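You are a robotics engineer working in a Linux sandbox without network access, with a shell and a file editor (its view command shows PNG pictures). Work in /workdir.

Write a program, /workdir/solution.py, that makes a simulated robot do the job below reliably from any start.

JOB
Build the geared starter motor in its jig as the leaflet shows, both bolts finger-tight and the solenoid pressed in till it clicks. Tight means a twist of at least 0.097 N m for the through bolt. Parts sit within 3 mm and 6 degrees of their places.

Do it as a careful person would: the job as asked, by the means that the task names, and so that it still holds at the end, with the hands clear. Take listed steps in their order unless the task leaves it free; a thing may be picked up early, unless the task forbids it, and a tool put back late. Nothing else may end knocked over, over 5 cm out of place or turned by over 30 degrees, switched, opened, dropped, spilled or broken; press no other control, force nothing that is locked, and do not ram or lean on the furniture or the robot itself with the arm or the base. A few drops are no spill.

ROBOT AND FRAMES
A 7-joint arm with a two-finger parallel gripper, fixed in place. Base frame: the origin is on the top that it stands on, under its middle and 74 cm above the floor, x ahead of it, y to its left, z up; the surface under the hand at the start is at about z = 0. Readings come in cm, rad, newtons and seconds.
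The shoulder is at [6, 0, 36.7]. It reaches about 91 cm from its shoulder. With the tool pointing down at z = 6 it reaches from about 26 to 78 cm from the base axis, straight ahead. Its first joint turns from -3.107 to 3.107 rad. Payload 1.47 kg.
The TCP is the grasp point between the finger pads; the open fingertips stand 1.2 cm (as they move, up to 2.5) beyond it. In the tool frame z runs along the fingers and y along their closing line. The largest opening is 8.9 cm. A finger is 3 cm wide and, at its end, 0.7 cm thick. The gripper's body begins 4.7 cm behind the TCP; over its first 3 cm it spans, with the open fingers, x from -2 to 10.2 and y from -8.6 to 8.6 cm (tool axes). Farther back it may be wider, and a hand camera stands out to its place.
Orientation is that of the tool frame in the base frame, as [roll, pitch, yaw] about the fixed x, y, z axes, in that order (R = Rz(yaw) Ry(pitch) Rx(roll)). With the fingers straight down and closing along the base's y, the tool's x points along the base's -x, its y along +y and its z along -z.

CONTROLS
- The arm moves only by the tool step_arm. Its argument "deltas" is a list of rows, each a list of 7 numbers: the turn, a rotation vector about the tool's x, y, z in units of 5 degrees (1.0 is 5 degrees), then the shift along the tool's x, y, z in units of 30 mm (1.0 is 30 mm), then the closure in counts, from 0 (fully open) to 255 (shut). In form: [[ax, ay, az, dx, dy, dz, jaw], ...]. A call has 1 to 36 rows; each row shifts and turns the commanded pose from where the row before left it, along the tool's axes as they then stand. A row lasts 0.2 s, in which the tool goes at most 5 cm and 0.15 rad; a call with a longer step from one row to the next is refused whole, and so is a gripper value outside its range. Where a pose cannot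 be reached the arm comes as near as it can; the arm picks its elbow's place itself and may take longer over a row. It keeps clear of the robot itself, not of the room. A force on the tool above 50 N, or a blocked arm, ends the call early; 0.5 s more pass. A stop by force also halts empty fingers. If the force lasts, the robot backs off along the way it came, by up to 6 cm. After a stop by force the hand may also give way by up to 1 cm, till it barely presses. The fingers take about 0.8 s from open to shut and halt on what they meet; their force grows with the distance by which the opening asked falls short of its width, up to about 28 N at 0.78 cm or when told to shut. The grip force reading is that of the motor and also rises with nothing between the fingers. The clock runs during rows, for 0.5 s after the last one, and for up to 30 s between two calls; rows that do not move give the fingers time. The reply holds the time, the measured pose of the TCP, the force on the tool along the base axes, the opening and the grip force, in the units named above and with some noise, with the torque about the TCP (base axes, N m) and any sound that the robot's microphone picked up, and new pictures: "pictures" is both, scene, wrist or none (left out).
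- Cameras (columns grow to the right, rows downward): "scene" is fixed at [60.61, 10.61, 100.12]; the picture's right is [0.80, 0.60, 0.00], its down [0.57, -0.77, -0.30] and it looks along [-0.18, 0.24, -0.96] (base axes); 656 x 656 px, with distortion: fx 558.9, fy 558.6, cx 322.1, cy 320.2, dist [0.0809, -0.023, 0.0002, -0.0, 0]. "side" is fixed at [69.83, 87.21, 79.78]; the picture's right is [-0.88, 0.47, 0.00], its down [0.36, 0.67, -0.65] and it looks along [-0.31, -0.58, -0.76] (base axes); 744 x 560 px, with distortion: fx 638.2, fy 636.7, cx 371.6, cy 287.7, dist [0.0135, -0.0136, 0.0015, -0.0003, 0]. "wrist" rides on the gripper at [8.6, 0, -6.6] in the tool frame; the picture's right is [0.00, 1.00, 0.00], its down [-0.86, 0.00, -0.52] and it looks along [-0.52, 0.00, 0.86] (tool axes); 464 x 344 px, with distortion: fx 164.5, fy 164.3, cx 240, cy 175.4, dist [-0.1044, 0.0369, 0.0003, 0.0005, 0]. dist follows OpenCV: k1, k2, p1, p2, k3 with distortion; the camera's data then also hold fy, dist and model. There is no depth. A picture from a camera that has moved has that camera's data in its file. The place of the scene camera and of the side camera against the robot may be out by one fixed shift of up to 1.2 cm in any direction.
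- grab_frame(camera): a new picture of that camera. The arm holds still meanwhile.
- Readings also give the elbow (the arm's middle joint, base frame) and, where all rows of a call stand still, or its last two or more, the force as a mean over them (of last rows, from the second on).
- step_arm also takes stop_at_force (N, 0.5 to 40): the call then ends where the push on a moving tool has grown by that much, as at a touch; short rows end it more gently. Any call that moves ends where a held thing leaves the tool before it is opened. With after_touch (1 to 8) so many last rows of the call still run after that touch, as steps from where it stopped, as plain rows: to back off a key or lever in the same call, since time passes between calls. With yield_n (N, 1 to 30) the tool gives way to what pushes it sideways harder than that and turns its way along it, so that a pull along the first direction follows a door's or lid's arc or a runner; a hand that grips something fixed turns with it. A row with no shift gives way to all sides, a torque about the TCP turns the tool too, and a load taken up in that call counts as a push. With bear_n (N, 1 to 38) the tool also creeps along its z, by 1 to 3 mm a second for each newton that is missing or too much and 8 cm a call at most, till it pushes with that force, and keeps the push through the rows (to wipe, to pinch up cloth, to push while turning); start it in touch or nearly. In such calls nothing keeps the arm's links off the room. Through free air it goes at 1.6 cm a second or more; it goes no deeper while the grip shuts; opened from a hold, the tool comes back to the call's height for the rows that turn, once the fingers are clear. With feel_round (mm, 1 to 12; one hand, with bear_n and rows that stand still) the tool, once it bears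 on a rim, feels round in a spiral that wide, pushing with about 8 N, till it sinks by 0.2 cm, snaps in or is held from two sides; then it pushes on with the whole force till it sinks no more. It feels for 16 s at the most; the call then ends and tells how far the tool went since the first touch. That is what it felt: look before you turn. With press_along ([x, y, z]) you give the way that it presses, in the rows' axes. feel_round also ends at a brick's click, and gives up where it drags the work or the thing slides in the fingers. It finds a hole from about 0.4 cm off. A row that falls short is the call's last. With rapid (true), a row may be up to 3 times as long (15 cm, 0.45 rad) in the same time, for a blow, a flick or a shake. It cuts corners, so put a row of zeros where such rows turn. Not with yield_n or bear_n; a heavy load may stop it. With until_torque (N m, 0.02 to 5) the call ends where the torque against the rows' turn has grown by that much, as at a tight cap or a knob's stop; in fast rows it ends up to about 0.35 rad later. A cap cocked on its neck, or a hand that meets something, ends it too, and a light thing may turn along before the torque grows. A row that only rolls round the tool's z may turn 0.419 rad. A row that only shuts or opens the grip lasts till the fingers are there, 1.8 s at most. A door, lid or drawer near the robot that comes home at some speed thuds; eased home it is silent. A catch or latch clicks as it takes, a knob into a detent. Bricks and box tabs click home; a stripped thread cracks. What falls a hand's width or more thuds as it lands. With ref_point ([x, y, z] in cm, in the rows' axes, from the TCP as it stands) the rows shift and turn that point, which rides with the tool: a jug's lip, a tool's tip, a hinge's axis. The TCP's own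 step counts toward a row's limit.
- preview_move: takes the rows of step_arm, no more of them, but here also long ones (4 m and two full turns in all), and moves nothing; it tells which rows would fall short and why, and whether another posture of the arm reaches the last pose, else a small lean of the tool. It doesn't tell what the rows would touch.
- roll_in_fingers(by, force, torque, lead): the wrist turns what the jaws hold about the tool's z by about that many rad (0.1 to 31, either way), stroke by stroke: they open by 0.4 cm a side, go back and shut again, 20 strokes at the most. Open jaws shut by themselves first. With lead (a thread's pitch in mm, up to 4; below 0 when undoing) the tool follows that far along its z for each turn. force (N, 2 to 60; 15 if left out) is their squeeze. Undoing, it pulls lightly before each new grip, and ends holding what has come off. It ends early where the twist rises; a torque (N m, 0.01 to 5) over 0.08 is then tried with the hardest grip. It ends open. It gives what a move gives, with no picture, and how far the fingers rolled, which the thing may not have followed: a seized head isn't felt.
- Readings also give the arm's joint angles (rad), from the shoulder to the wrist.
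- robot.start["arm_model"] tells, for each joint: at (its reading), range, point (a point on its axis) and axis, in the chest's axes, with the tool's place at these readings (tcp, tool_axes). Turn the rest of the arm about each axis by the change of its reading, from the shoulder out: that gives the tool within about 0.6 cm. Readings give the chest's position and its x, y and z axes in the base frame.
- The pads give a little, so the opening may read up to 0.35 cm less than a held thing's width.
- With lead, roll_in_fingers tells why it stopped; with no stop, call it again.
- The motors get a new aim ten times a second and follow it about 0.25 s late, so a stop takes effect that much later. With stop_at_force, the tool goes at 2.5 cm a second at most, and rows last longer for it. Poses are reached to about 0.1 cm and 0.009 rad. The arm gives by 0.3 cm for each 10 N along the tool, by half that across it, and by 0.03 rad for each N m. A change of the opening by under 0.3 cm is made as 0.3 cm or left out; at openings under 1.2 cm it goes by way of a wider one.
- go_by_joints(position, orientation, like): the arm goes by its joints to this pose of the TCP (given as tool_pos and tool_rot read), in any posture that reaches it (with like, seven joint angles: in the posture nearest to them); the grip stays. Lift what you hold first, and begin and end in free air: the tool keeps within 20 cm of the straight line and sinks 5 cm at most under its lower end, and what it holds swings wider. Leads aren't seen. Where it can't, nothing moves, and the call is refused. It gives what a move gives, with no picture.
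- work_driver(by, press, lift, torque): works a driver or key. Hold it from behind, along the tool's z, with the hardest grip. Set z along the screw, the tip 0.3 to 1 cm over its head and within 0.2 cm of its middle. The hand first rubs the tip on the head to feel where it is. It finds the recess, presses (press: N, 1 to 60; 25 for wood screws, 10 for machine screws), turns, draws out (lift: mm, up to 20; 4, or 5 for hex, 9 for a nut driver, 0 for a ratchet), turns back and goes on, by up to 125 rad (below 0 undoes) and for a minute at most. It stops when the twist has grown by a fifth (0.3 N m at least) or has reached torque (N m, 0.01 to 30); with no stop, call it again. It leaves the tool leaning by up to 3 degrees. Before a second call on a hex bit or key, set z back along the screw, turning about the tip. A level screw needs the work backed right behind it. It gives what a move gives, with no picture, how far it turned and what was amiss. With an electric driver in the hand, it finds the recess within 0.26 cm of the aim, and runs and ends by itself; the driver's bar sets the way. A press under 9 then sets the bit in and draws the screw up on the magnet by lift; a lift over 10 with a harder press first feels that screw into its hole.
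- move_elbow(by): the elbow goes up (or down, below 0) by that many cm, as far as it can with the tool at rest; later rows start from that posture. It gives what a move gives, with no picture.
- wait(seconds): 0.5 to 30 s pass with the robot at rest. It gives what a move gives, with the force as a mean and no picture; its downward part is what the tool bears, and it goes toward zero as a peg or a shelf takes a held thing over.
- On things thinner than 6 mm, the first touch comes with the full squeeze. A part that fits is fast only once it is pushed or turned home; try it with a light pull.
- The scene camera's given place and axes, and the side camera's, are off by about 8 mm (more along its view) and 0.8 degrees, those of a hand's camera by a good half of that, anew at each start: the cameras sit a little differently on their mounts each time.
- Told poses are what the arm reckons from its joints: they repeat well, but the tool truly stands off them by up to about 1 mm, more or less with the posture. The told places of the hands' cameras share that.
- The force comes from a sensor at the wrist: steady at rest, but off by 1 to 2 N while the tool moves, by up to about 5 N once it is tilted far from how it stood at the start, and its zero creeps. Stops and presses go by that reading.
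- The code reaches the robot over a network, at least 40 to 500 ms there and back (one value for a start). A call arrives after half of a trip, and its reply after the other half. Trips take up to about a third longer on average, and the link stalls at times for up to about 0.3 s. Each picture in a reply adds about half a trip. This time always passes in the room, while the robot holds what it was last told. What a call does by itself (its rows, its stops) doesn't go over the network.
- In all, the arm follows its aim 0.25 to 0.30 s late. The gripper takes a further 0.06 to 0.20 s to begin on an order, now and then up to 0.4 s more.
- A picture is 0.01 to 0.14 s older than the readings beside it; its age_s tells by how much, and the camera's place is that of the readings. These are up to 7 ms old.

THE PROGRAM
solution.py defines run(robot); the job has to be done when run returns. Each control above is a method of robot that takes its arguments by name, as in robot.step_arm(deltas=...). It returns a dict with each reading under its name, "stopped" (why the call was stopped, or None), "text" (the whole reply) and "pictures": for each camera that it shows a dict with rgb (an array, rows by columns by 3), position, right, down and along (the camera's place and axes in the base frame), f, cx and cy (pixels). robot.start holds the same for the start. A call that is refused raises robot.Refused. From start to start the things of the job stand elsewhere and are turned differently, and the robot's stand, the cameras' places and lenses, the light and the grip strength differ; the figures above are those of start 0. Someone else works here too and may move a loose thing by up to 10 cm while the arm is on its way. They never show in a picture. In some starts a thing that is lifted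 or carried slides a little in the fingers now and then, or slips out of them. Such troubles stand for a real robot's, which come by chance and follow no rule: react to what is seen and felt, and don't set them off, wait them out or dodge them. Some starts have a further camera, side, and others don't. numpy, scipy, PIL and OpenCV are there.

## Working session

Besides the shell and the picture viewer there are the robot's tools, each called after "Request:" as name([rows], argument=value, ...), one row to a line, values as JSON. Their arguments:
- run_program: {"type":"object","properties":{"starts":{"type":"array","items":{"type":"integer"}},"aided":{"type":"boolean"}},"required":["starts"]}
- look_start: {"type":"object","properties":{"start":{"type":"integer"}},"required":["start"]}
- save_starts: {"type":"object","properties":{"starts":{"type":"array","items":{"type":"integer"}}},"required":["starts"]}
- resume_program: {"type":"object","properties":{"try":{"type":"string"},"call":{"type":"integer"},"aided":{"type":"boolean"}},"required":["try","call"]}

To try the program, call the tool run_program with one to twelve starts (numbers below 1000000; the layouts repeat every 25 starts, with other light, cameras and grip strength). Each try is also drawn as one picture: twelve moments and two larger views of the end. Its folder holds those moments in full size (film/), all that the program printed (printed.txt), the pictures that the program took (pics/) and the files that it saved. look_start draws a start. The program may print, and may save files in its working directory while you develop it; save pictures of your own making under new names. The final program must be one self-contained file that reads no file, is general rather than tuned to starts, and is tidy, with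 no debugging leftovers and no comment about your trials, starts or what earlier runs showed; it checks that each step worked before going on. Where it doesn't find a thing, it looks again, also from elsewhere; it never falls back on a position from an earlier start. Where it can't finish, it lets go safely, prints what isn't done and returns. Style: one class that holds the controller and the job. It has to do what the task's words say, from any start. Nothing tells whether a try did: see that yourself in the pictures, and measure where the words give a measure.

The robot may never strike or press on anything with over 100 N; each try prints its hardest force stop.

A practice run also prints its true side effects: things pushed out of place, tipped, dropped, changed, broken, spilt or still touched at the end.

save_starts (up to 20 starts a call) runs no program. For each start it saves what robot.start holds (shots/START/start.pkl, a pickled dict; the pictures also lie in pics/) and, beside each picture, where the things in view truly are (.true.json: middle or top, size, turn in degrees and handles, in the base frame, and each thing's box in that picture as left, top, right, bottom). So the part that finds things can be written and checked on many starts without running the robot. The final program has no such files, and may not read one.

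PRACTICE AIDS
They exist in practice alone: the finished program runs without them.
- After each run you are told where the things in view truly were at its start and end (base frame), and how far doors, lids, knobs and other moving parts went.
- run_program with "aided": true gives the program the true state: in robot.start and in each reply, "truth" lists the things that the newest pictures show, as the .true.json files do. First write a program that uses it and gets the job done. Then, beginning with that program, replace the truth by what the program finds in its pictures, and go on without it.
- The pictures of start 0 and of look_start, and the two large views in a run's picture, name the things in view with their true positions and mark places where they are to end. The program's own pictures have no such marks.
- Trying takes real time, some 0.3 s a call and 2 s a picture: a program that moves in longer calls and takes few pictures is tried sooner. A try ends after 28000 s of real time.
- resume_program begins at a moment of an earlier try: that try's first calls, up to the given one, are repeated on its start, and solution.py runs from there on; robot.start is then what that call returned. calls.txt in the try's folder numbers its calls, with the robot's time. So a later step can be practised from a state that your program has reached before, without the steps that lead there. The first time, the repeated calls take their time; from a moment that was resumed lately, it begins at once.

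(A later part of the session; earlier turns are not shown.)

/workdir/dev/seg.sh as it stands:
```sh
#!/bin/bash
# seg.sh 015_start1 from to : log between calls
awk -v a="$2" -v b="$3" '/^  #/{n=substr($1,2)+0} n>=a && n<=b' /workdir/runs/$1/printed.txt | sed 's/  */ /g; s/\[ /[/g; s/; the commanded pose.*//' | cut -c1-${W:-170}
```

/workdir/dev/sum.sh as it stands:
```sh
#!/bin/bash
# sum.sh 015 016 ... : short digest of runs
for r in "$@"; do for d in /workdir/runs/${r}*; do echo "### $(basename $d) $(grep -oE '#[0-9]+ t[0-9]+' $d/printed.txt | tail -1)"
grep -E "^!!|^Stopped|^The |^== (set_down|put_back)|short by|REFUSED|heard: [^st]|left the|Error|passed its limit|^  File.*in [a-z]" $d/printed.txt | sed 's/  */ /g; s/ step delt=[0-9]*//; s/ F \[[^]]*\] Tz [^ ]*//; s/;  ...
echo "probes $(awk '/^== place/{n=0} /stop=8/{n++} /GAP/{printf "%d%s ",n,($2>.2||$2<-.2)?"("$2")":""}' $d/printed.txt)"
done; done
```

Request:
run_program(starts=[74,75,76,77,78,79,80,81,82,83,84,85])

```text
start 74: the program ran to its end; ended at 985 s after 338 calls; force stops 0; side effects: none; picture: runs/039_start74/film.png
truly, at the start (base frame, cm): drive shaft middle [59.1, 44.3, 3.5], turned 126.0 degrees; planet gear middle [52.2, 40.5, 0.5], turned -174.0 degrees; planet gear middle [71.0, 25.8, 0.5], turned -77.0 degrees; planet gear middle [65.3, 12.0, 0.5], turned -60.0 degrees; ring gear middle [26.8, 43.7, 1.2], turned 138.0 degrees; gear shield middle [75.5, 43.7, 0.7], turned -54.0 degrees; armature middle [29.0, 19.7, 7.6], turned -180.0 degrees; field casing middle [79.7, 12.9, 4.1], turned -49.0 degrees; brush plate middle [60.2, 29.3, 0.7], turned 165.0 degrees; end cover middle [81.8, 30.4, 1.6], turned 174.0 degrees; through bolt middle [19.5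, 29.2, 6.3], turned -180.0 degrees; through bolt middle [19.5, 22.8, 6.3], turned -180.0 degrees; solenoid middle [29.0, 35.3, 7.9], turned -180.0 degrees; leaflet middle [42.9, -3.2, 13.3], turned 173.0 degrees
truly, at the end (base frame, cm): drive shaft middle [46.0, 25.0, 4.5], turned -180.0 degrees; planet gear middle [47.2, 25.7, 7.5], turned 173.0 degrees; planet gear middle [46.0, 23.7, 7.5], turned -2.0 degrees; planet gear middle [44.9, 25.7, 7.5], turned -105.0 degrees; ring gear middle [46.0, 25.1, 7.2], turned 63.0 degrees; gear shield middle [46.0, 25.1, 8.8], turned 7.0 degrees; armature middle [46.0, 25.1, 11.9], turned 164.0 degrees; field casing middle [46.0, 25.1, 10.1], turned -33.0 degrees; brush plate middle [46.0, 25.1, 14.8], turned -179.0 degrees; end cover middle [46.0, 25.0, 16.1], turned 179.0 degrees; through bolt middle [50.0, 25.0, 11.3], turned 82.0 degrees; through bolt middle [42.0, 25.0, 11.3], turned 97.0 degrees; solenoid middle [46.0, 30.6, 8.5], turned -180.0 degrees; leaflet middle [42.9, -3.2, 13.3], turned 173.0 degrees

start 75: the program ran to its end; ended at 1222 s after 426 calls; force stops 0; side effects: none; picture: runs/039_start75/film.png
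truly, at the start (base frame, cm): drive shaft middle [42.1, 65.5, 3.5], turned 52.0 degrees; planet gear middle [16.6, 31.4, 0.5], turned 155.0 degrees; planet gear middle [39.8, 17.5, 0.5], turned 145.0 degrees; planet gear middle [48.2, 8.9, 0.5], turned -81.0 degrees; ring gear middle [33.0, 19.2, 1.2], turned -32.0 degrees; gear shield middle [19.0, 12.4, 0.7], turned 176.0 degrees; armature middle [19.7, 51.0, 7.6], turned 90.0 degrees; field casing middle [20.1, 1.1, 4.1], turned 4.0 degrees; brush plate middle [42.2, 38.5, 0.7], turned -93.0 degrees; end cover middle [31.8, 8.4, 1.6], turned -151.0 degrees; through bolt middle [29.2, 60.5, 6.3], turned 90.0 degrees; through bolt middle [22.8, 60.5, 6.3], turned 90.0 degrees; solenoid middle [35.3, 51.0, 7.9], turned 90.0 degrees; leaflet middle [3.1, 44.1, 13.3], turned 89.0 degrees
truly, at the end (base frame, cm): drive shaft middle [25.0, 34.0, 4.5], turned 91.0 degrees; planet gear middle [25.7, 35.2, 7.5], turned 38.0 degrees; planet gear middle [23.7, 34.0, 7.5], turned 160.0 degrees; planet gear middle [25.8, 32.9, 7.5], turned 53.0 degrees; ring gear middle [25.0, 34.1, 7.2], turned -147.0 degrees; gear shield middle [25.0, 34.1, 8.8], turned -124.0 degrees; armature middle [25.0, 34.1, 11.9], turned 73.0 degrees; field casing middle [25.1, 34.1, 10.1], turned 65.0 degrees; brush plate middle [25.0, 34.0, 14.8], turned -91.0 degrees; end cover middle [25.0, 34.0, 16.1], turned -90.0 degrees; through bolt middle [25.0, 30.0, 11.3], turned 128.0 degrees; through bolt middle [25.0, 38.0, 11.3], turned 42.0 degrees; solenoid middle [30.6, 34.0, 8.5], turned 89.0 degrees; leaflet middle [3.1, 44.1, 13.3], turned 89.0 degrees

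start 76: the program ran to its end; ended at 964 s after 299 calls; force stops 0; side effects: none; picture: runs/039_start76/film.png
truly, at the start (base frame, cm): drive shaft middle [72.7, 19.2, 3.5], turned 82.0 degrees; planet gear middle [24.6, -16.9, 0.5], turned -15.0 degrees; planet gear middle [30.0, 7.2, 0.5], turned 167.0 degrees; planet gear middle [42.7, 21.4, 0.5], turned -125.0 degrees; ring gear middle [59.1, 1.4, 1.2], turned -130.0 degrees; gear shield middle [40.7, -23.7, 0.7], turned 142.0 degrees; armature middle [50.0, 22.2, 7.6], turned 45.0 degrees; field casing middle [30.3, -6.6, 4.1], turned -118.0 degrees; brush plate middle [50.7, -6.7, 0.7], turned 143.0 degrees; end cover middle [11.8, -17.8, 1.6], turned 10.0 degrees; through bolt middle [63.4, 22.2, 6.3], turned 45.0 degrees; through bolt middle [58.9, 26.7, 6.3], turned 45.0 degrees; solenoid middle [61.0, 11.1, 7.9], turned 45.0 degrees; leaflet middle [30.8, 31.1, 13.3], turned 37.0 degrees
truly, at the end (base frame, cm): drive shaft middle [41.8, 6.4, 4.5], turned 165.0 degrees; planet gear middle [43.1, 6.7, 7.5], turned 44.0 degrees; planet gear middle [41.4, 5.1, 7.5], turned -103.0 degrees; planet gear middle [40.8, 7.4, 7.5], turned 130.0 degrees; ring gear middle [41.8, 6.4, 7.2], turned -54.0 degrees; gear shield middle [41.8, 6.4, 8.8], turned -173.0 degrees; armature middle [41.8, 6.4, 11.9], turned 29.0 degrees; field casing middle [41.9, 6.4, 10.1], turned -86.0 degrees; brush plate middle [41.8, 6.4, 14.8], turned -135.0 degrees; end cover middle [41.8, 6.4, 16.1], turned 44.0 degrees; through bolt middle [38.9, 3.5, 11.3], turned 80.0 degrees; through bolt middle [44.5, 9.2, 11.3], turned -2.0 degrees; solenoid middle [45.7, 2.4, 8.5], turned 45.0 degrees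; leaflet middle [30.8, 31.1, 13.3], turned 37.0 degrees

start 77: the program ran to its end; ended at 1025 s after 307 calls; force stops 0; side effects: none; picture: runs/039_start77/film.png
truly, at the start (base frame, cm): drive shaft middle [65.1, 2.4, 3.5], turned 170.0 degrees; planet gear middle [55.3, 7.0, 0.5], turned 93.0 degrees; planet gear middle [40.4, -11.7, 0.5], turned 110.0 degrees; planet gear middle [40.6, 16.9, 0.5], turned 21.0 degrees; ring gear middle [30.7, -16.9, 1.2], turned -149.0 degrees; gear shield middle [35.4, -23.8, 0.7], turned 58.0 degrees; armature middle [50.0, 22.2, 7.6], turned 45.0 degrees; field casing middle [21.0, -8.3, 4.1], turned 131.0 degrees; brush plate middle [48.1, -8.8, 0.7], turned -76.0 degrees; end cover middle [11.8, -20.2, 1.6], turned -172.0 degrees; through bolt middle [63.4, 22.2, 6.3], turned 45.0 degrees; through bolt middle [58.9, 26.7, 6.3], turned 45.0 degrees; solenoid middle [61.0, 11.1, 7.9], turned 45.0 degrees; leaflet middle [31.1, 31.3, 13.3], turned 42.0 degrees
truly, at the end (base frame, cm): drive shaft middle [41.8, 6.4, 4.5], turned -74.0 degrees; planet gear middle [43.1, 6.8, 7.5], turned 51.0 degrees; planet gear middle [41.4, 5.1, 7.5], turned -172.0 degrees; planet gear middle [40.8, 7.3, 7.5], turned 10.0 degrees; ring gear middle [41.8, 6.4, 7.2], turned -103.0 degrees; gear shield middle [41.8, 6.4, 8.8], turned 104.0 degrees; armature middle [41.8, 6.4, 11.9], turned 28.0 degrees; field casing middle [41.9, 6.5, 10.1], turned 177.0 degrees; brush plate middle [41.8, 6.4, 14.8], turned 44.0 degrees; end cover middle [41.7, 6.4, 16.1], turned -135.0 degrees; through bolt middle [38.9, 3.5, 11.3], turned 81.0 degrees; through bolt middle [44.5, 9.2, 11.3], turned 63.0 degrees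; solenoid middle [45.7, 2.4, 8.5], turned 45.0 degrees; leaflet middle [31.1, 31.3, 13.3], turned 42.0 degrees

start 78: the program ran to its end; ended at 906 s after 301 calls; force stops 0; side effects: none; picture: runs/039_start78/film.png
truly, at the start (base frame, cm): drive shaft middle [27.8, -25.8, 3.5], turned 162.0 degrees; planet gear middle [38.4, -62.6, 0.5], turned 106.0 degrees; planet gear middle [34.5, -30.0, 0.5], turned 118.0 degrees; planet gear middle [16.3, -25.5, 0.5], turned -30.0 degrees; ring gear middle [35.1, -40.4, 1.2], turned -29.0 degrees; gear shield middle [30.8, -68.4, 0.7], turned -100.0 degrees; armature middle [14.7, -19.0, 7.6], turned 90.0 degrees; field casing middle [11.2, -54.3, 4.1], turned -76.0 degrees; brush plate middle [34.5, -53.4, 0.7], turned -154.0 degrees; end cover middle [17.0, -70.1, 1.6], turned 162.0 degrees; through bolt middle [24.2, -9.5, 6.3], turned 90.0 degrees; through bolt middle [17.8, -9.5, 6.3], turned 90.0 degrees; solenoid middle [30.3, -19.0, 7.9], turned 90.0 degrees; leaflet middle [-8.2, -44.9, 13.3], turned 99.0 degrees
truly, at the end (base frame, cm): drive shaft middle [20.0, -36.0, 4.5], turned -148.0 degrees; planet gear middle [20.6, -34.8, 7.5], turned -1.0 degrees; planet gear middle [18.6, -36.1, 7.5], turned -107.0 degrees; planet gear middle [20.7, -37.2, 7.5], turned -136.0 degrees; ring gear middle [20.0, -36.0, 7.2], turned -88.0 degrees; gear shield middle [20.0, -36.0, 8.8], turned -98.0 degrees; armature middle [20.0, -36.0, 11.9], turned 91.0 degrees; field casing middle [20.0, -36.0, 10.1], turned -61.0 degrees; brush plate middle [20.0, -36.0, 14.8], turned -180.0 degrees; end cover middle [20.0, -35.9, 16.1], turned -91.0 degrees; through bolt middle [20.0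, -40.0, 11.3], turned -8.0 degrees; through bolt middle [20.0, -32.0, 11.3], turned 26.0 degrees; solenoid middle [25.6, -36.0, 8.5], turned 88.0 degrees; leaflet middle [-8.2, -44.9, 13.3], turned 99.0 degrees

start 79: the program ran to its end; ended at 1387 s after 415 calls; force stops 0; side effects: none; picture: runs/039_start79/film.png
truly, at the start (base frame, cm): drive shaft middle [55.1, 1.4, 3.5], turned 134.0 degrees; planet gear middle [35.6, -6.2, 0.5], turned 166.0 degrees; planet gear middle [33.3, -21.9, 0.5], turned 122.0 degrees; planet gear middle [76.5, -12.1, 0.5], turned -51.0 degrees; ring gear middle [60.1, -11.4, 1.2], turned 71.0 degrees; gear shield middle [67.8, -16.6, 0.7], turned 84.0 degrees; armature middle [27.4, -6.6, 7.6], turned 135.0 degrees; field casing middle [50.5, -31.1, 4.1], turned 85.0 degrees; brush plate middle [67.4, -33.3, 0.7], turned -86.0 degrees; end cover middle [58.5, -45.4, 1.6], turned 56.0 degrees; through bolt middle [27.4, 6.9, 6.3], turned 135.0 degrees; through bolt middle [22.8, 2.3, 6.3], turned 135.0 degrees; solenoid middle [38.4, 4.4, 7.9], turned 135.0 degrees; leaflet middle [27.2, -37.3, 13.3], turned 129.0 degrees
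truly, at the end (base frame, cm): ring gear middle [43.2, -14.8, 7.2], turned 71.0 degrees; gear shield middle [43.2, -14.8, 8.8], turned 130.0 degrees; armature middle [43.2, -14.8, 11.9], turned 134.0 degrees; field casing middle [43.3, -14.9, 10.1], turned -169.0 degrees; brush plate middle [43.2, -14.8, 14.8], turned -135.0 degrees; end cover middle [43.1, -14.8, 16.1], turned 134.0 degrees; through bolt middle [46.0, -17.7, 11.3], turned 31.0 degrees; through bolt middle [40.3, -12.0, 11.3], turned 81.0 degrees; solenoid middle [47.1, -10.9, 8.5], turned 136.0 degrees; leaflet middle [27.2, -37.3, 13.3], turned 129.0 degrees

start 80: the program ran to its end; ended at 915 s after 297 calls; force stops 0; side effects: none; picture: runs/039_start80/film.png
truly, at the start (base frame, cm): drive shaft middle [45.9, 57.2, 3.5], turned -163.0 degrees; planet gear middle [26.9, 17.2, 0.5], turned -77.0 degrees; planet gear middle [41.2, 35.9, 0.5], turned 27.0 degrees; planet gear middle [15.7, 36.5, 0.5], turned 154.0 degrees; ring gear middle [47.1, 21.6, 1.2], turned -1.0 degrees; gear shield middle [30.5, 1.0, 0.7], turned -29.0 degrees; armature middle [19.7, 51.0, 7.6], turned 90.0 degrees; field casing middle [19.5, 14.0, 4.1], turned -31.0 degrees; brush plate middle [38.2, 23.6, 0.7], turned 61.0 degrees; end cover middle [43.3, 9.5, 1.6], turned 24.0 degrees; through bolt middle [29.2, 60.5, 6.3], turned 90.0 degrees; through bolt middle [22.8, 60.5, 6.3], turned 90.0 degrees; solenoid middle [35.3, 51.0, 7.9], turned 90.0 degrees
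truly, at the end (base frame, cm): drive shaft middle [25.0, 34.0, 4.5], turned -30.0 degrees; planet gear middle [23.7, 34.0, 7.5], turned -107.0 degrees; planet gear middle [25.7, 32.8, 7.5], turned 102.0 degrees; planet gear middle [25.7, 35.2, 7.5], turned 63.0 degrees; ring gear middle [25.1, 34.0, 7.2], turned 29.0 degrees; gear shield middle [25.1, 34.0, 8.8], turned 32.0 degrees; armature middle [25.1, 34.0, 11.9], turned 74.0 degrees; field casing middle [25.0, 33.9, 10.1], turned 15.0 degrees; brush plate middle [25.1, 34.1, 14.8], turned 180.0 degrees; end cover middle [25.0, 34.0, 16.1], turned 89.0 degrees; through bolt middle [25.0, 30.0, 11.3], turned 134.0 degrees; through bolt middle [25.0, 38.0, 11.3], turned 40.0 degrees; solenoid middle [30.6, 34.0, 8.5], turned 89.0 degrees; leaflet middle [-0.5, 45.0, 13.3], turned 97.0 degrees

start 81: the program ran to its end; ended at 1210 s after 390 calls; force stops 0; side effects: none; picture: runs/039_start81/film.png
truly, at the start (base frame, cm): drive shaft middle [35.8, 13.5, 3.5], turned 81.0 degrees; planet gear middle [34.8, 4.6, 0.5], turned 90.0 degrees; planet gear middle [30.4, 1.4, 0.5], turned -142.0 degrees; planet gear middle [52.5, 38.2, 0.5], turned 66.0 degrees; ring gear middle [25.9, 11.3, 1.2], turned 34.0 degrees; gear shield middle [52.9, 13.7, 0.7], turned -42.0 degrees; armature middle [24.7, 46.0, 7.6], turned 90.0 degrees; field casing middle [19.5, 1.0, 4.1], turned 51.0 degrees; brush plate middle [48.1, 29.6, 0.7], turned 101.0 degrees; end cover middle [39.1, -5.7, 1.6], turned 179.0 degrees; through bolt middle [34.2, 55.5, 6.3], turned 90.0 degrees; through bolt middle [27.8, 55.5, 6.3], turned 90.0 degrees; solenoid middle [40.3, 46.0, 7.9], turned 90.0 degrees
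truly, at the end (base frame, cm): drive shaft middle [30.0, 29.0, 4.5], turned 90.0 degrees; planet gear middle [30.7, 30.2, 7.5], turned 134.0 degrees; planet gear middle [30.7, 27.8, 7.5], turned -3.0 degrees; planet gear middle [28.7, 29.0, 7.5], turned 21.0 degrees; ring gear middle [30.1, 29.0, 7.2], turned 64.0 degrees; gear shield middle [30.0, 29.0, 8.8], turned -13.0 degrees; armature middle [30.0, 29.0, 11.9], turned 77.0 degrees; field casing middle [30.1, 28.9, 10.1], turned 80.0 degrees; brush plate middle [30.1, 28.9, 14.8], turned -179.0 degrees; end cover middle [30.0, 29.0, 16.1], turned -90.0 degrees; through bolt middle [30.0, 25.0, 11.3], turned -163.0 degrees; through bolt middle [30.0, 33.0, 11.3], turned -173.0 degrees; solenoid middle [35.6, 29.0, 8.5], turned 90.0 degrees; leaflet middle [9.6, 39.6, 13.3], turned 95.0 degrees

start 82: the program ran to its end; ended at 1259 s after 371 calls; force stops 0; side effects: none; picture: runs/039_start82/film.png
truly, at the start (base frame, cm): drive shaft middle [39.0, -4.5, 3.5], turned 108.0 degrees; planet gear middle [60.0, -12.6, 0.5], turned 114.0 degrees; planet gear middle [76.6, -17.4, 0.5], turned 141.0 degrees; planet gear middle [57.2, -18.0, 0.5], turned 8.0 degrees; ring gear middle [50.2, 4.7, 1.2], turned -94.0 degrees; gear shield middle [55.0, -6.9, 0.7], turned 88.0 degrees; armature middle [27.4, -6.6, 7.6], turned 135.0 degrees; field casing middle [51.9, -37.1, 4.1], turned 16.0 degrees; brush plate middle [68.5, -16.2, 0.7], turned 70.0 degrees; end cover middle [69.4, -31.0, 1.6], turned 125.0 degrees; through bolt middle [27.4, 6.9, 6.3], turned 135.0 degrees; through bolt middle [22.8, 2.3, 6.3], turned 135.0 degrees; solenoid middle [38.4, 4.5, 7.9], turned 135.0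 degrees; leaflet middle [32.4, -41.5, 13.3], turned 134.0 degrees; shop rag middle [0.0, -70.4, 12.3], its own corners [[-0.3, -86.3, 12.3], [15.5, -71.3, 12.4], [0.4, -55.3, 12.4], [-15.3, -70.3, 12.4]], 100% lying open
truly, at the end (base frame, cm): field casing middle [43.2, -14.9, 10.1], turned 31.0 degrees; brush plate middle [43.1, -15.0, 14.8], turned 45.0 degrees; end cover middle [43.1, -14.9, 16.1], turned 135.0 degrees; through bolt middle [46.0, -17.7, 11.3], turned -147.0 degrees; through bolt middle [40.3, -12.0, 11.3], turned 67.0 degrees; solenoid middle [47.1, -10.9, 8.5], turned 136.0 degrees; leaflet middle [32.4, -41.5, 13.3], turned 134.0 degrees

start 83: the program ran to its end; ended at 927 s after 304 calls; force stops 0; side effects: none; picture: runs/039_start83/film.png
truly, at the start (base frame, cm): drive shaft middle [31.8, 34.8, 3.5], turned 168.0 degrees; planet gear middle [68.7, 27.3, 0.5], turned 107.0 degrees; planet gear middle [73.6, 29.9, 0.5], turned -32.0 degrees; planet gear middle [67.1, 15.8, 0.5], turned -165.0 degrees; ring gear middle [34.7, 48.0, 1.2], turned -113.0 degrees; gear shield middle [43.8, 52.5, 0.7], turned 24.0 degrees; armature middle [24.0, 24.7, 7.6], turned 180.0 degrees; field casing middle [71.1, 49.6, 4.1], turned 45.0 degrees; brush plate middle [52.2, 23.6, 0.7], turned -109.0 degrees; end cover middle [59.0, 40.9, 1.6], turned -141.0 degrees; through bolt middle [14.5, 34.2, 6.3], turned -180.0 degrees; through bolt middle [14.5, 27.8, 6.3], turned -180.0 degrees; solenoid middle [24.0, 40.3, 7.9], turned -180.0 degrees; leaflet middle [37.5, 0.8, 13.3], turned -168.0 degrees
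truly, at the end (base frame, cm): drive shaft middle [41.0, 30.0, 4.5], turned -179.0 degrees; planet gear middle [42.2, 30.8, 7.5], turned 121.0 degrees; planet gear middle [41.1, 28.7, 7.5], turned 44.0 degrees; planet gear middle [39.9, 30.7, 7.5], turned 165.0 degrees; ring gear middle [41.0, 30.1, 7.2], turned -128.0 degrees; gear shield middle [41.1, 30.1, 8.8], turned 8.0 degrees; armature middle [41.1, 30.1, 11.9], turned 166.0 degrees; field casing middle [41.0, 30.1, 10.1], turned 45.0 degrees; brush plate middle [41.1, 30.1, 14.8], turned -90.0 degrees; end cover middle [41.0, 30.0, 16.1], turned 179.0 degrees; through bolt middle [45.0, 30.0, 11.3], turned 72.0 degrees; through bolt middle [37.0, 30.0, 11.3], turned 95.0 degrees; solenoid middle [41.0, 35.6, 8.5], turned 180.0 degrees; leaflet middle [37.5, 0.8, 13.3], turned -168.0 degrees

start 84: the program ran to its end; ended at 1210 s after 357 calls; force stops 0; side effects: none; picture: runs/039_start84/film.png
truly, at the start (base frame, cm): drive shaft middle [44.1, 39.3, 3.5], turned -168.0 degrees; planet gear middle [21.4, 43.3, 0.5], turned 147.0 degrees; planet gear middle [16.5, 23.1, 0.5], turned -12.0 degrees; planet gear middle [35.2, -4.7, 0.5], turned -34.0 degrees; ring gear middle [40.8, 17.7, 1.2], turned 153.0 degrees; gear shield middle [42.3, 7.3, 0.7], turned 75.0 degrees; armature middle [19.7, 51.0, 7.6], turned 90.0 degrees; field casing middle [23.5, 19.5, 4.1], turned -97.0 degrees; brush plate middle [33.1, 6.4, 0.7], turned 77.0 degrees; end cover middle [20.5, 5.9, 1.6], turned -76.0 degrees; through bolt middle [29.2, 60.5, 6.3], turned 90.0 degrees; through bolt middle [22.8, 60.5, 6.3], turned 90.0 degrees; solenoid middle [35.3, 51.0, 7.9], turned 90.0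 degrees
truly, at the end (base frame, cm): drive shaft middle [25.0, 34.0, 4.5], turned -30.0 degrees; planet gear middle [23.7, 34.1, 7.5], turned -108.0 degrees; planet gear middle [25.7, 32.9, 7.5], turned -70.0 degrees; planet gear middle [25.7, 35.2, 7.5], turned 24.0 degrees; ring gear middle [25.0, 34.0, 7.2], turned -147.0 degrees; gear shield middle [25.1, 34.0, 8.8], turned 121.0 degrees; armature middle [25.1, 34.0, 11.9], turned 74.0 degrees; field casing middle [25.1, 34.1, 10.1], turned -81.0 degrees; brush plate middle [25.0, 34.1, 14.8], turned -180.0 degrees; end cover middle [25.0, 34.0, 16.1], turned -91.0 degrees; through bolt middle [25.0, 30.0, 11.3], turned 67.0 degrees; through bolt middle [25.0, 38.0, 11.3], turned 95.0 degrees; solenoid middle [30.6, 34.0, 8.5], turned 89.0 degrees; leaflet middle [2.4, 44.8, 13.3], turned 87.0 degrees

start 85: the program ran to its end; ended at 973 s after 302 calls; force stops 0; side effects: none; picture: runs/039_start85/film.png
truly, at the start (base frame, cm): drive shaft middle [34.1, 13.7, 3.5], turned -11.0 degrees; planet gear middle [60.0, -1.7, 0.5], turned -41.0 degrees; planet gear middle [41.5, -16.3, 0.5], turned -5.0 degrees; planet gear middle [57.4, 4.1, 0.5], turned -39.0 degrees; ring gear middle [34.8, -25.0, 1.2], turned -104.0 degrees; gear shield middle [50.1, -10.4, 0.7], turned -133.0 degrees; armature middle [50.0, 22.2, 7.6], turned 45.0 degrees; field casing middle [32.8, -0.7, 4.1], turned 154.0 degrees; brush plate middle [38.9, -7.4, 0.7], turned 46.0 degrees; end cover middle [18.9, -20.5, 1.6], turned -71.0 degrees; through bolt middle [63.4, 22.2, 6.3], turned 45.0 degrees; through bolt middle [58.9, 26.7, 6.3], turned 45.0 degrees; solenoid middle [61.0, 11.1, 7.9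], turned 45.0 degrees; leaflet middle [32.0, 33.0, 13.3], turned 44.0 degrees
truly, at the end (base frame, cm): drive shaft middle [41.8, 6.4, 4.5], turned 46.0 degrees; planet gear middle [41.4, 5.1, 7.5], turned 21.0 degrees; planet gear middle [40.8, 7.3, 7.5], turned -36.0 degrees; planet gear middle [43.1, 6.7, 7.5], turned -38.0 degrees; ring gear middle [41.8, 6.4, 7.2], turned -44.0 degrees; gear shield middle [41.8, 6.4, 8.8], turned -98.0 degrees; armature middle [41.7, 6.4, 11.9], turned 29.0 degrees; field casing middle [41.8, 6.4, 10.1], turned 170.0 degrees; brush plate middle [41.8, 6.4, 14.8], turned 45.0 degrees; end cover middle [41.7, 6.4, 16.1], turned 45.0 degrees; through bolt middle [38.9, 3.5, 11.3], turned 80.0 degrees; through bolt middle [44.5, 9.2, 11.3], turned -3.0 degrees; solenoid middle [45.7, 2.4, 8.5], turned 46.0 degrees; leaflet middle [32.0, 33.0, 13.3], turned 44.0 degrees
```

```bash
cd /workdir; N=16 W=140 dev/sum.sh 039 | grep -v "^probes"; python dev/t_rel.py 039 | cut -c1-110
```

```text
### 039_start74 #338 t985
pick 104 : the gear shield is not between the fingers
INSPECT 112 False [-29. -19. 1.] None
INSPECT 125 at [-33.4 -13.6 0.7] tilt 0 err None None
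The starter motor is built.
### 039_start75 #426 t1221
 #31 t62.6 p [27.56, 39.26, 16.04] w 2.52 2.1 e 65 stopped in row 28: LEFT
INSPECT 39 False [0. 0. 4.] None
INSPECT 50 at [8.5 -2.4 2.2] tilt 90 err None None
GRASP 50 lean 23 w 0.75 in False 0
== set_down drive shaft 58
INSPECT 72 at [-31.8 -15.7 1.5] tilt 74 err None None
GRASP 72 lean -29 w 4.3 in True 45
 #140 t346.3 p [41.43, 20.27, 6.66] w 0.0 22.7 e 62 stopped in row 14: LEFT
INSPECT 153 at [-15. -18.1 0.5] tilt 0 err None None
 #177 t429.1 p [31.17, 24.61, 10.39] w 0.76 2.3 e 65 stopped in row 7: LEFT
INSPECT 185 False [-15. -8. 1.] None
INSPECT 196 at [-7.6 -13. 1.6] tilt 10 err None None
The starter motor is built.
### 039_start76 #299 t964
The starter motor is built.
### 039_start77 #307 t1024
The starter motor is built.
### 039_start78 #301 t906
The starter motor is built.
### 039_start79 #415 t1387
 #111 t267.1 p [60.37, -16.72, 13.12] w 0.0 22.9 e 58 stopped in row 9: LEFT
INSPECT 123 at [-15. -12.6 0.7] tilt 0 err None None
 #132 t323.8 p [53.98, -16.29, 13.04] w 0.0 21.6 e 61 heard: thud stopped in row 11: LEFT
INSPECT 144 at [-11. -8.1 0.7] tilt 0 err None None
 #185 t451.1 p [47.85, -23.21, 17.5] w 0.0 22.5 e 64 stopped in row 10: LEFT
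INSPECT 197 at [-13.1 2.9 3.1] tilt 90 err None None
GRASP 200 lean -34 w 6.2 in False 56
== set_down field casing 208
 #210 t552.1 p [49.37, 1.8, 16.0] w 0.0 10.7 e 63 stopped in row 25: LEFT
INSPECT 223 at [-18. -26. 3.1] tilt 89 err None None
GRASP 223 lean 44 w 6.2 in False -45
== set_down field casing 232
INSPECT 247 at [32. -18.2 4.1] tilt 0 err None None
The starter motor is built.
### 039_start80 #297 t914
The starter motor is built.
### 039_start81 #390 t1209
 #33 t71.1 p [34.0, 21.49, 11.78] w 2.73 1.5 e 65 stopped in row 10: LEFT
INSPECT 46 at [-8.5 -3.9 2.] tilt 90 err None None
GRASP 51 lean 34 w 4.3 in True -56
pick 90 : the planet gear 2 is not between the fingers
 #97 t239.2 p [30.51, 1.41, 13.5] w 8.88 0.0 e 39 [-1.183, 1.503, 1.625, 2.721, 1.648, -1.527, -3.065] out of reach, approached as far as th
 #98 t242.0 p [44.37, -5.49, 15.08] w 8.88 0.0 e 37 [-1.11, 1.588, 1.658, 2.121, 1.602, -1.653, -3.065] out of reach, approached as far as t
 #100 t244.2 p [44.24, -5.41, 15.11] w 8.88 0.0 e 37 [-1.112, 1.581, 1.656, 2.131, 1.604, -1.649, -3.058] out of reach, approached as far as
 #101 t245.3 p [44.57, -5.38, 15.28] w 8.88 0.1 e 37 [-1.101, 1.578, 1.66, 2.114, 1.609, -1.649, -3.063] out of reach, approached as far as 
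INSPECT 102 False [-28. -0. 1.] None
 #113 t275.1 p [27.17, -3.71, 13.58] w 8.88 0.0 e 36 [-1.363, 1.611, 1.597, 2.613, 1.815, -1.651, -3.061] out of reach, approached as far as
 #114 t277.9 p [39.39, -13.75, 15.5] w 8.88 0.1 e 40 [-1.26, 1.452, 1.541, 1.972, 1.857, -1.655, -3.068] out of reach, approached as far as 
 #116 t280.1 p [39.12, -13.34, 15.5] w 8.88 0.0 e 40 [-1.262, 1.447, 1.541, 1.995, 1.859, -1.649, -3.058] out of reach, approached as far as
 #117 t281.2 p [39.33, -13.34, 15.62] w 8.88 0.0 e 40 [-1.257, 1.447, 1.543, 1.983, 1.861, -1.651, -3.063] out of reach, approached as far a
INSPECT 118 at [-32.5 6.2 0.5] tilt 0 err None None
 #206 t479.4 p [21.93, 2.91, 12.51] w 2.92 2.2 e 66 stopped in row 5: LEFT
INSPECT 216 at [-27.3 10.4 4.1] tilt 0 err None None
### 039_start82 #371 t1259
 #107 t247.5 p [54.91, -6.94, 6.38] w 0.0 22.6 e 59 stopped in row 5: LEFT
pick 107 : the gear shield did not come up
INSPECT 115 at [-2.8 -14.1 0.7] tilt 0 err None None
 #228 t551.9 p [42.18, -6.45, 25.84] w 0.0 21.0 e 66 heard: thud stopped in row 24: LEFT
INSPECT 239 at [5.8 -6.6 4.] tilt 125 err None None
GRASP 239 lean 36 w 0.6 in False -101
pick 242 : no through bolt 2 is seen where the hand gets at it
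INSPECT 250 at [5.6 -6.6 3.9] tilt 124 err None None
GRASP 250 lean 36 w 0.6 in False -101
== set_down through bolt 2 260
INSPECT 274 at [32.6 -18.1 0.5] tilt 87 err None None
GRASP 274 lean -31 w 0.6 in True 56
The starter motor is built.
### 039_start83 #304 t926
The starter motor is built.
### 039_start84 #357 t1209
 #68 t175.4 p [18.28, 26.08, 13.33] w 0.0 22.2 e 65 heard: thud stopped in row 9: LEFT
INSPECT 77 at [-11. 4.8 0.5] tilt 0 err None None
INSPECT 109 at [-11. 4.8 0.5] tilt 0 err None None
pick 111 : no planet gear 3 is seen where the hand gets at it
INSPECT 119 at [-11. 4.8 0.5] tilt 0 err None None
 #258 t667.1 p [29.25, 60.5, 20.25] w 0.0 22.3 e 54 stopped in row 6: LEFT
pick 258 : the through bolt 2 did not come up
INSPECT 268 at [26.4 -4.1 6.2] tilt 2 err None None
The starter motor is built.
### 039_start85 #302 t972
The starter motor is built.
039_start74 235 0.28 R-H [ 0.1  -0.03] L-H [ 0.02 -0.02  0.01] |R-L| 0.08 |R-O| 0.13 
039_start74 261 0.36 R-H [0.09 0.04] L-H [-0.02  0.02 -0.02] |R-L| 0.11 |R-O| 0.14 
039_start75 309 0.39 R-H [ 0. -0.] L-H [0.02 0.01 0.  ] |R-L| 0.03 |R-O| 0.05 
039_start75 333 0.33 R-H [0.02 0.01] L-H [ 0.03 -0.04  0.01] |R-L| 0.05 |R-O| 0.05 
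039_start76 199 0.26 R-H [-0.02 -0.1 ] L-H [-0.01  0.01  0.01] |R-L| 0.11 |R-O| 0.11 
039_start76 223 0.37 R-H [0.04 0.07] L-H [-0.01  0.02 -0.01] |R-L| 0.07 |R-O| 0.13 
039_start77 207 0.37 R-H [-0.04  0.07] L-H [-0.04 -0.02 -0.07] |R-L| 0.09 |R-O| 0.09 
039_start77 231 0.31 R-H [ 0.   -0.05] L-H [ 0.01 -0.   -0.02] |R-L| 0.05 |R-O| 0.06 
039_start78 204 0.34 R-H [ 0.03 -0.02] L-H [ 0.03  0.01 -0.05] |R-L| 0.03 |R-O| 0.04 
039_start78 231 0.37 R-H [-0.01 -0.16] L-H [ 0.03  0.05 -0.07] |R-L| 0.21 |R-O| 0.16 
039_start79 314 0.36 R-H [0.01 0.06] L-H [ 0.03 -0.03 -0.06] |R-L| 0.09 |R-O| 0.06 
039_start79 341 0.28 R-H [ 0.01 -0.01] L-H [ 0.02 -0.02  0.02] |R-L| 0.01 |R-O| 0.03 
039_start80 200 0.36 R-H [ 0.07 -0.03] L-H [ 0.    0.05 -0.03] |R-L| 0.10 |R-O| 0.07 
039_start80 224 0.39 R-H [0.03 0.04] L-H [-0.01  0.01 -0.07] |R-L| 0.05 |R-O| 0.07 
039_start81 283 0.36 R-H [-0.    0.01] L-H [-0.    0.   -0.04] |R-L| 0.01 |R-O| 0.07 K
039_start81 311 0.31 R-H [-0.03 -0.06] L-H [ 0.03  0.02 -0.03] |R-L| 0.10 |R-O| 0.09 
039_start82 213 0.35 R-H [0.02 0.04] L-H [ 0.01  0.02 -0.04] |R-L| 0.02 |R-O| 0.02 
039_start83 201 0.35 R-H [0.04 0.  ] L-H [-0.02 -0.    0.03] |R-L| 0.06 |R-O| 0.10 
039_start83 227 0.32 R-H [0.03 0.07] L-H [-0.02 -0.02 -0.  ] |R-L| 0.11 |R-O| 0.10 
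039_start84 246 0.34 R-H [ 0.02 -0.01] L-H [-0.05  0.02 -0.02] |R-L| 0.08 |R-O| 0.07 
039_start84 288 0.35 R-H [-0.04  0.08] L-H [-0.03 -0.02 -0.04] |R-L| 0.11 |R-O| 0.10 
039_start85 206 0.3 R-H [0.01 0.08] L-H [-0.02 -0.02 -0.05] |R-L| 0.10 |R-O| 0.09 
039_start85 230 0.33 R-H [ 0.07 -0.05] L-H [ 0.05  0.03 -0.05] |R-L| 0.09 |R-O| 0.08 
23 [0.042, 0.06, 0.025, 0.025, 0.039, 0.045, 0.076, 0.036, 0.019, 0.027, 0.025]
```

```bash
cd /workdir && N=40 W=150 dev/sum.sh 039_start81 | tail -8; W=170 dev/seg.sh 039_start81 274 290; echo; W=150 dev/seg.sh 039_start78 222 230; W=150 dev/seg.sh 039_start74 227 234
```

```text
 #117 t281.2 p [39.33, -13.34, 15.62] w 8.88 0.0 e 40 [-1.257, 1.447, 1.543, 1.983, 1.861, -1.651, -3.063] out of reach, approached as far as the arm 
INSPECT 118 at [-32.5 6.2 0.5] tilt 0 err None None
 #206 t479.4 p [21.93, 2.91, 12.51] w 2.92 2.2 e 66 stopped in row 5: LEFT
INSPECT 216 at [-27.3 10.4 4.1] tilt 0 err None None
place 283 : the through bolt 1 does not sit in its place
INSPECT 290 True [4. -0. 12.] None
The starter motor is built.
probes 1(1.48) 1 1 1 1 1 1 2 1 1 6(0.36) 6(0.31) 1 
 #274 t648.9 step delt=2 p [30.01, 32.93, 31.58] F [-0.8, 0.2, -0.3] Tz 0.01 w 1.19 28.1 e 66
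 #275 t656.8 step delt=36 stop=8 p [30.07, 32.94, 24.05] F [-1.0, 0.1, -0.3] Tz 0.0 w 1.19 27.6 e 66
 #276 t660.1 step delt=13 stop=8 p [30.01, 32.91, 21.19] F [-0.7, 0.4, -0.4] Tz 0.0 w 1.19 27.7 e 66
 #277 t661.1 step delt=1 stop=8 p [30.05, 32.95, 21.01] F [-0.6, 0.5, -0.4] Tz -0.01 w 1.19 27.6 e 66
 #278 t662.0 step delt=1 stop=8 p [30.03, 32.93, 20.89] F [-0.7, 0.4, -0.2] Tz 0.0 w 1.19 27.9 e 66
 #279 t663.1 step delt=2 stop=8 p [30.02, 32.91, 20.64] F [-1.0, 0.5, -0.4] Tz 0.01 w 1.19 27.7 e 66
 #280 t664.2 step delt=2 stop=8 p [30.02, 32.91, 20.3] F [-0.5, 0.2, -0.2] Tz 0.0 w 1.19 27.0 e 66
 GAP 0.36 off [-0. 0.01]
 #281 t665.8 step delt=2 p [30.03, 32.9, 20.27] F [-0.8, 0.5, -0.1] Tz 0.01 w 2.0 0.2 e 66
 #282 t667.3 step delt=4 p [30.02, 32.91, 23.23] F [-0.8, 0.5, -0.3] Tz -0.01 w 2.0 0.0 e 66
 #283 t668.3 step delt=1 pict=wrist p [30.03, 32.91, 23.19] F [-0.8, 0.5, -0.1] Tz -0.01 w 2.0 0.1 e 66
 fit jig 0.96 [30.02 29. 0.03 0. 0. 90.16] d [-0. 0. -0.04] 
 fit through bolt 0.40 [30.02 32.99 5.7 -0.01 0.15 74.81] d [0.01 -0.01 0.06] 
 SEEN through bolt 1 [3.99 -0.01 5.66 0.15 0.01 -15.35] 0.4
!! TROUBLE in place 283 : the through bolt 1 does not sit in its place
Trying again, as the through bolt 1 does not sit in its place.
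== recover after call 283
 #284 t669.7 step delt=2 p [30.0, 32.88, 24.16] F [-0.9, 0.5, 0.0] Tz 0.0 w 2.0 0.0 e 66
== search through bolt 1 after call 284
 #285 t674.2 step delt=16 p [30.01, 33.04, 22.33] F [-0.8, 0.6, 0.3] Tz 0.01 w 8.88 0.0 e 66
 #286 t675.2 step delt=1 pict=wrist p [30.01, 33.02, 22.34] F [-0.7, 0.7, 0.3] Tz 0.01 w 8.88 0.1 e 66
 #287 t680.4 step delt=19 p [29.99, 33.03, 22.3] F [-0.8, 0.5, 0.0] Tz 0.0 w 8.88 0.1 e 66
 #288 t681.3 step delt=1 pict=wrist p [29.98, 33.05, 22.31] F [-0.7, 0.4, 0.0] Tz 0.01 w 8.88 0.1 e 66
 #289 t686.6 step delt=19 p [29.93, 33.05, 22.3] F [-0.8, 0.1, 0.1] Tz 0.0 w 8.88 0.1 e 66
 #290 t687.5 step delt=1 pict=wrist p [29.94, 33.05, 22.3] F [-0.9, 0.1, 0.0] Tz 0.0 w 8.88 0.1 e 66
!! INSPECT 290 True [4. -0. 12.] None
== pick through bolt 2 after call 290
 grasp 290 u lean 0 w 1.2 in True 0

 #222 t461.3 step delt=2 p [19.97, -40.49, 31.66] F [-0.4, 1.0, 0.5] Tz -0.01 w 1.2 27.5 e 66
 #223 t469.1 step delt=36 stop=8 p [20.07, -40.3, 24.09] F [-0.4, 1.0, 0.3] Tz -0.01 w 1.2 27.4 e 66
 #224 t472.3 step delt=13 stop=8 p [19.98, -40.34, 21.3] F [-0.3, 0.9, 0.4] Tz 0.0 w 1.2 28.0 e 65
 #225 t473.1 step delt=1 stop=8 p [19.97, -40.31, 21.17] F [-0.3, 0.9, 0.2] Tz -0.01 w 1.2 27.5 e 65
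 #226 t473.9 step delt=1 stop=8 p [20.15, -40.46, 21.01] F [-0.4, 1.1, 0.2] Tz -0.01 w 1.2 28.4 e 65
 #227 t474.7 step delt=1 stop=8 p [20.09, -40.47, 20.78] F [-0.4, 1.6, 0.1] Tz -0.01 w 1.2 28.5 e 65
 #228 t475.6 step delt=2 stop=8 p [20.08, -40.45, 20.51] F [-0.3, 0.9, 0.4] Tz 0.0 w 1.2 27.9 e 65
 GAP 0.37 off [-0.01 -0.16]
 #229 t477.0 step delt=2 p [20.09, -40.46, 20.51] F [-0.2, 0.9, 0.8] Tz 0.0 w 2.0 0.0 e 65
 #230 t478.4 step delt=4 p [20.11, -40.48, 23.25] F [-0.2, 0.9, 0.6] Tz -0.01 w 2.0 0.1 e 66
 #227 t484.6 step delt=36 stop=8 p [42.06, 25.1, 23.89] F [-0.1, 0.1, -0.3] Tz 0.01 w 1.2 28.1 e 66
 #228 t487.8 step delt=13 stop=8 p [42.03, 25.04, 21.05] F [-0.3, 0.2, -0.3] Tz 0.0 w 1.2 27.6 e 66
 #229 t488.6 step delt=1 stop=8 p [42.03, 25.04, 20.93] F [-0.3, -0.1, -0.1] Tz 0.01 w 1.2 27.7 e 66
 #230 t489.5 step delt=1 stop=8 p [42.01, 25.14, 20.7] F [-0.3, -0.6, -0.3] Tz 0.0 w 1.2 28.6 e 66
 #231 t490.3 step delt=1 stop=8 p [41.99, 25.12, 20.63] F [-0.3, -0.2, -0.2] Tz -0.01 w 1.2 28.2 e 66
 #232 t491.3 step delt=2 stop=8 p [42.15, 25.06, 20.14] F [-0.5, -0.1, -0.3] Tz 0.01 w 1.2 28.1 e 65
 GAP 0.28 off [0.1 -0.03]
 #233 t492.5 step delt=2 p [42.06, 25.05, 20.16] F [-0.1, 0.0, 0.1] Tz 0.0 w 1.99 0.0 e 65
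 #234 t493.9 step delt=4 p [42.12, 25.04, 23.02] F [-0.2, -0.2, -0.1] Tz 0.01 w 1.99 0.0 e 66
```

```bash
cd /workdir && for r in 019 023 029 031 039; do echo -n "$r: "; for d in runs/${r}_*; do echo -n "$(grep -c 'left the tool' $d/printed.txt) "; done; echo; done; W=150 dev/seg.sh 039_start79 106 111 | grep -v "fit "; W=150 dev/seg.sh 039_start79 205 210 | grep -v "fit "; W=150 dev/seg.sh 039_start81 84 97 | grep -v "fit " | cut -c1-130
```

```text
019: 2 0 2 1 0 0 0 2 1 0 0 2 
023: 0 0 0 0 1 1 1 0 2 0 0 0 
029: 0 0 0 3 0 2 0 0 2 1 1 0 
031: 0 1 0 0 0 0 1 0 0 1 
039: 0 3 0 0 0 4 0 2 2 0 2 0 
 #106 t258.1 step delt=19 stop=5 p [67.81, -16.6, 3.1] F [-0.4, 0.0, 0.1] Tz 0.01 w 3.81 0.1 e 47
 #107 t259.2 step delt=1 pict=wrist p [67.78, -16.59, 3.09] F [-0.2, 0.1, 0.2] Tz 0.0 w 3.81 0.0 e 47
 #108 t261.2 step delt=2 p [67.78, -16.6, 3.09] F [-0.3, -0.2, -0.1] Tz 0.01 w 2.16 27.9 e 47
 #109 t262.2 step delt=1 pict=wrist p [67.78, -16.6, 3.09] F [-0.2, -0.3, 0.2] Tz 0.0 w 2.16 28.8 e 47
 #110 t264.3 step delt=5 p [67.78, -16.64, 6.3] F [-0.4, 0.1, -0.9] Tz 0.0 w 2.16 27.0 e 49
== place gear shield after call 110
 #111 t267.1 step delt=22 p [60.37, -16.72, 13.12] F [0.2, 0.0, 0.2] Tz 0.0 w 0.0 22.9 e 58 stopped in row 9: the held thing left the tool
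!! TROUBLE in place 111 : the arm was stopped on its way
Trying again, as the arm was stopped on its way.
== recover after call 111
 #205 t538.4 step delt=1 pict=wrist p [50.95, -26.82, 3.79] F [-0.8, 0.6, 1.0] Tz -0.01 w 7.81 0.1 e 45
 #206 t540.8 step delt=2 p [50.95, -26.83, 3.79] F [-0.8, 0.4, 1.2] Tz -0.01 w 6.16 27.7 e 45
 #207 t542.0 step delt=1 pict=wrist p [50.95, -26.83, 3.79] F [-0.8, 0.6, 1.0] Tz 0.01 w 6.16 27.8 e 45
 #208 t544.4 step delt=6 p [50.94, -26.82, 9.72] F [-0.7, 0.4, -4.3] Tz -0.02 w 6.16 27.7 e 49
== set_down field casing after call 208
 #209 t545.5 step delt=1 pict=wrist p [50.95, -26.82, 9.72] F [-0.6, 0.6, -4.6] Tz -0.01 w 6.16 28.0 e 49
 in hand [-3.78 0.01 -3.44 -0.02 55.81 0.12]
 #210 t552.1 step delt=25 p [49.37, 1.8, 16.0] F [-1.3, 0.0, 0.2] Tz 0.11 w 0.0 10.7 e 63 stopped in row 25: the held thing left the tool
!! TROUBLE in set_down 210 : the arm was stopped on its way
Trying again, as the arm was stopped on its way.
== recover after call 210
 #84 t203.7 step delt=4 p [30.62, 30.13, 12.48] F [-0.1, 0.3, -0.2] Tz 0.0 w 2.4 0.0 e 65
 #85 t204.6 step delt=1 pict=wrist p [30.61, 30.14, 12.45] F [0.0, 0.4, -0.2] Tz 0.0 w 2.4 0.0 e 65
 SEEN planet gear 1 [1.19 -0.66 6.99 0.22 0.08 -45. ] 0.81
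== pick planet gear 2 after call 85
 grasp 85 u lean 0 w 1.6 in True 0
 #86 t208.9 step delt=14 p [29.96, 1.4, 12.41] F [-0.3, 0.3, -0.1] Tz 0.0 w 3.21 0.0 e 66
 #87 t209.9 step delt=1 pict=wrist p [29.99, 1.42, 12.41] F [-0.3, 0.1, 0.0] Tz -0.01 w 3.21 0.1 e 66
 grasp 87 u lean 0 w 1.6 in True 0
 #88 t212.5 step delt=1 p [29.89, 1.3, 12.43] F [-0.3, 0.4, 0.1] Tz 0.0 w 3.21 0.1 e 66
 #89 t217.3 step delt=20 stop=5 p [29.8, 1.32, 2.76] F [-0.4, 0.3, 0.1] Tz 0.0 w 3.21 0.0 e 62
 #90 t218.2 step delt=1 pict=wrist p [29.79, 1.32, 2.76] F [-0.4, 0.4, 0.0] Tz 0.0 w 3.21 0.0 e 62
!! TROUBLE in pick 90 : the planet gear 2 is not between the fingers
Trying again, as the planet gear 2 is not between the fingers.
== recover after call 90
 #91 t223.0 step delt=18 p [29.79, 1.38, 19.99] F [-0.4, 0.3, -0.1] Tz 0.0 w 3.21 0.1 e 63
== search planet gear 2 after call 91
 #92 t227.4 step delt=18 p [30.45, 1.35, 13.39] F [-0.3, 0.5, 0.1] Tz 0.01 w 8.88 0.1 e 64
 #93 t228.4 step delt=1 pict=wrist p [30.45, 1.35, 13.4] F [-0.3, 0.3, 0.2] Tz 0.02 w 8.88 0.0 e 64
 #94 t233.1 step delt=19 p [30.52, 1.38, 13.48] F [-0.2, 0.3, -0.1] Tz -0.01 w 8.88 0.1 e 61
 #95 t234.8 move by=30 p [30.51, 1.37, 13.51] F [-0.2, 0.7, -0.1] Tz 0.01 w 8.88 0.1 e 65 out of reach, approached as far as the a
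 #96 t235.7 step delt=1 pict=wrist p [30.47, 1.36, 13.49] F [-0.3, 0.6, 0.1] Tz -0.01 w 8.88 0.1 e 65
 #97 t239.2 step delt=19 p [30.51, 1.41, 13.5] F [-0.3, 0.1, 0.0] Tz -0.01 w 8.88 0.0 e 39 [-1.183, 1.503, 1.625, 2.721, 1.648, -1
```

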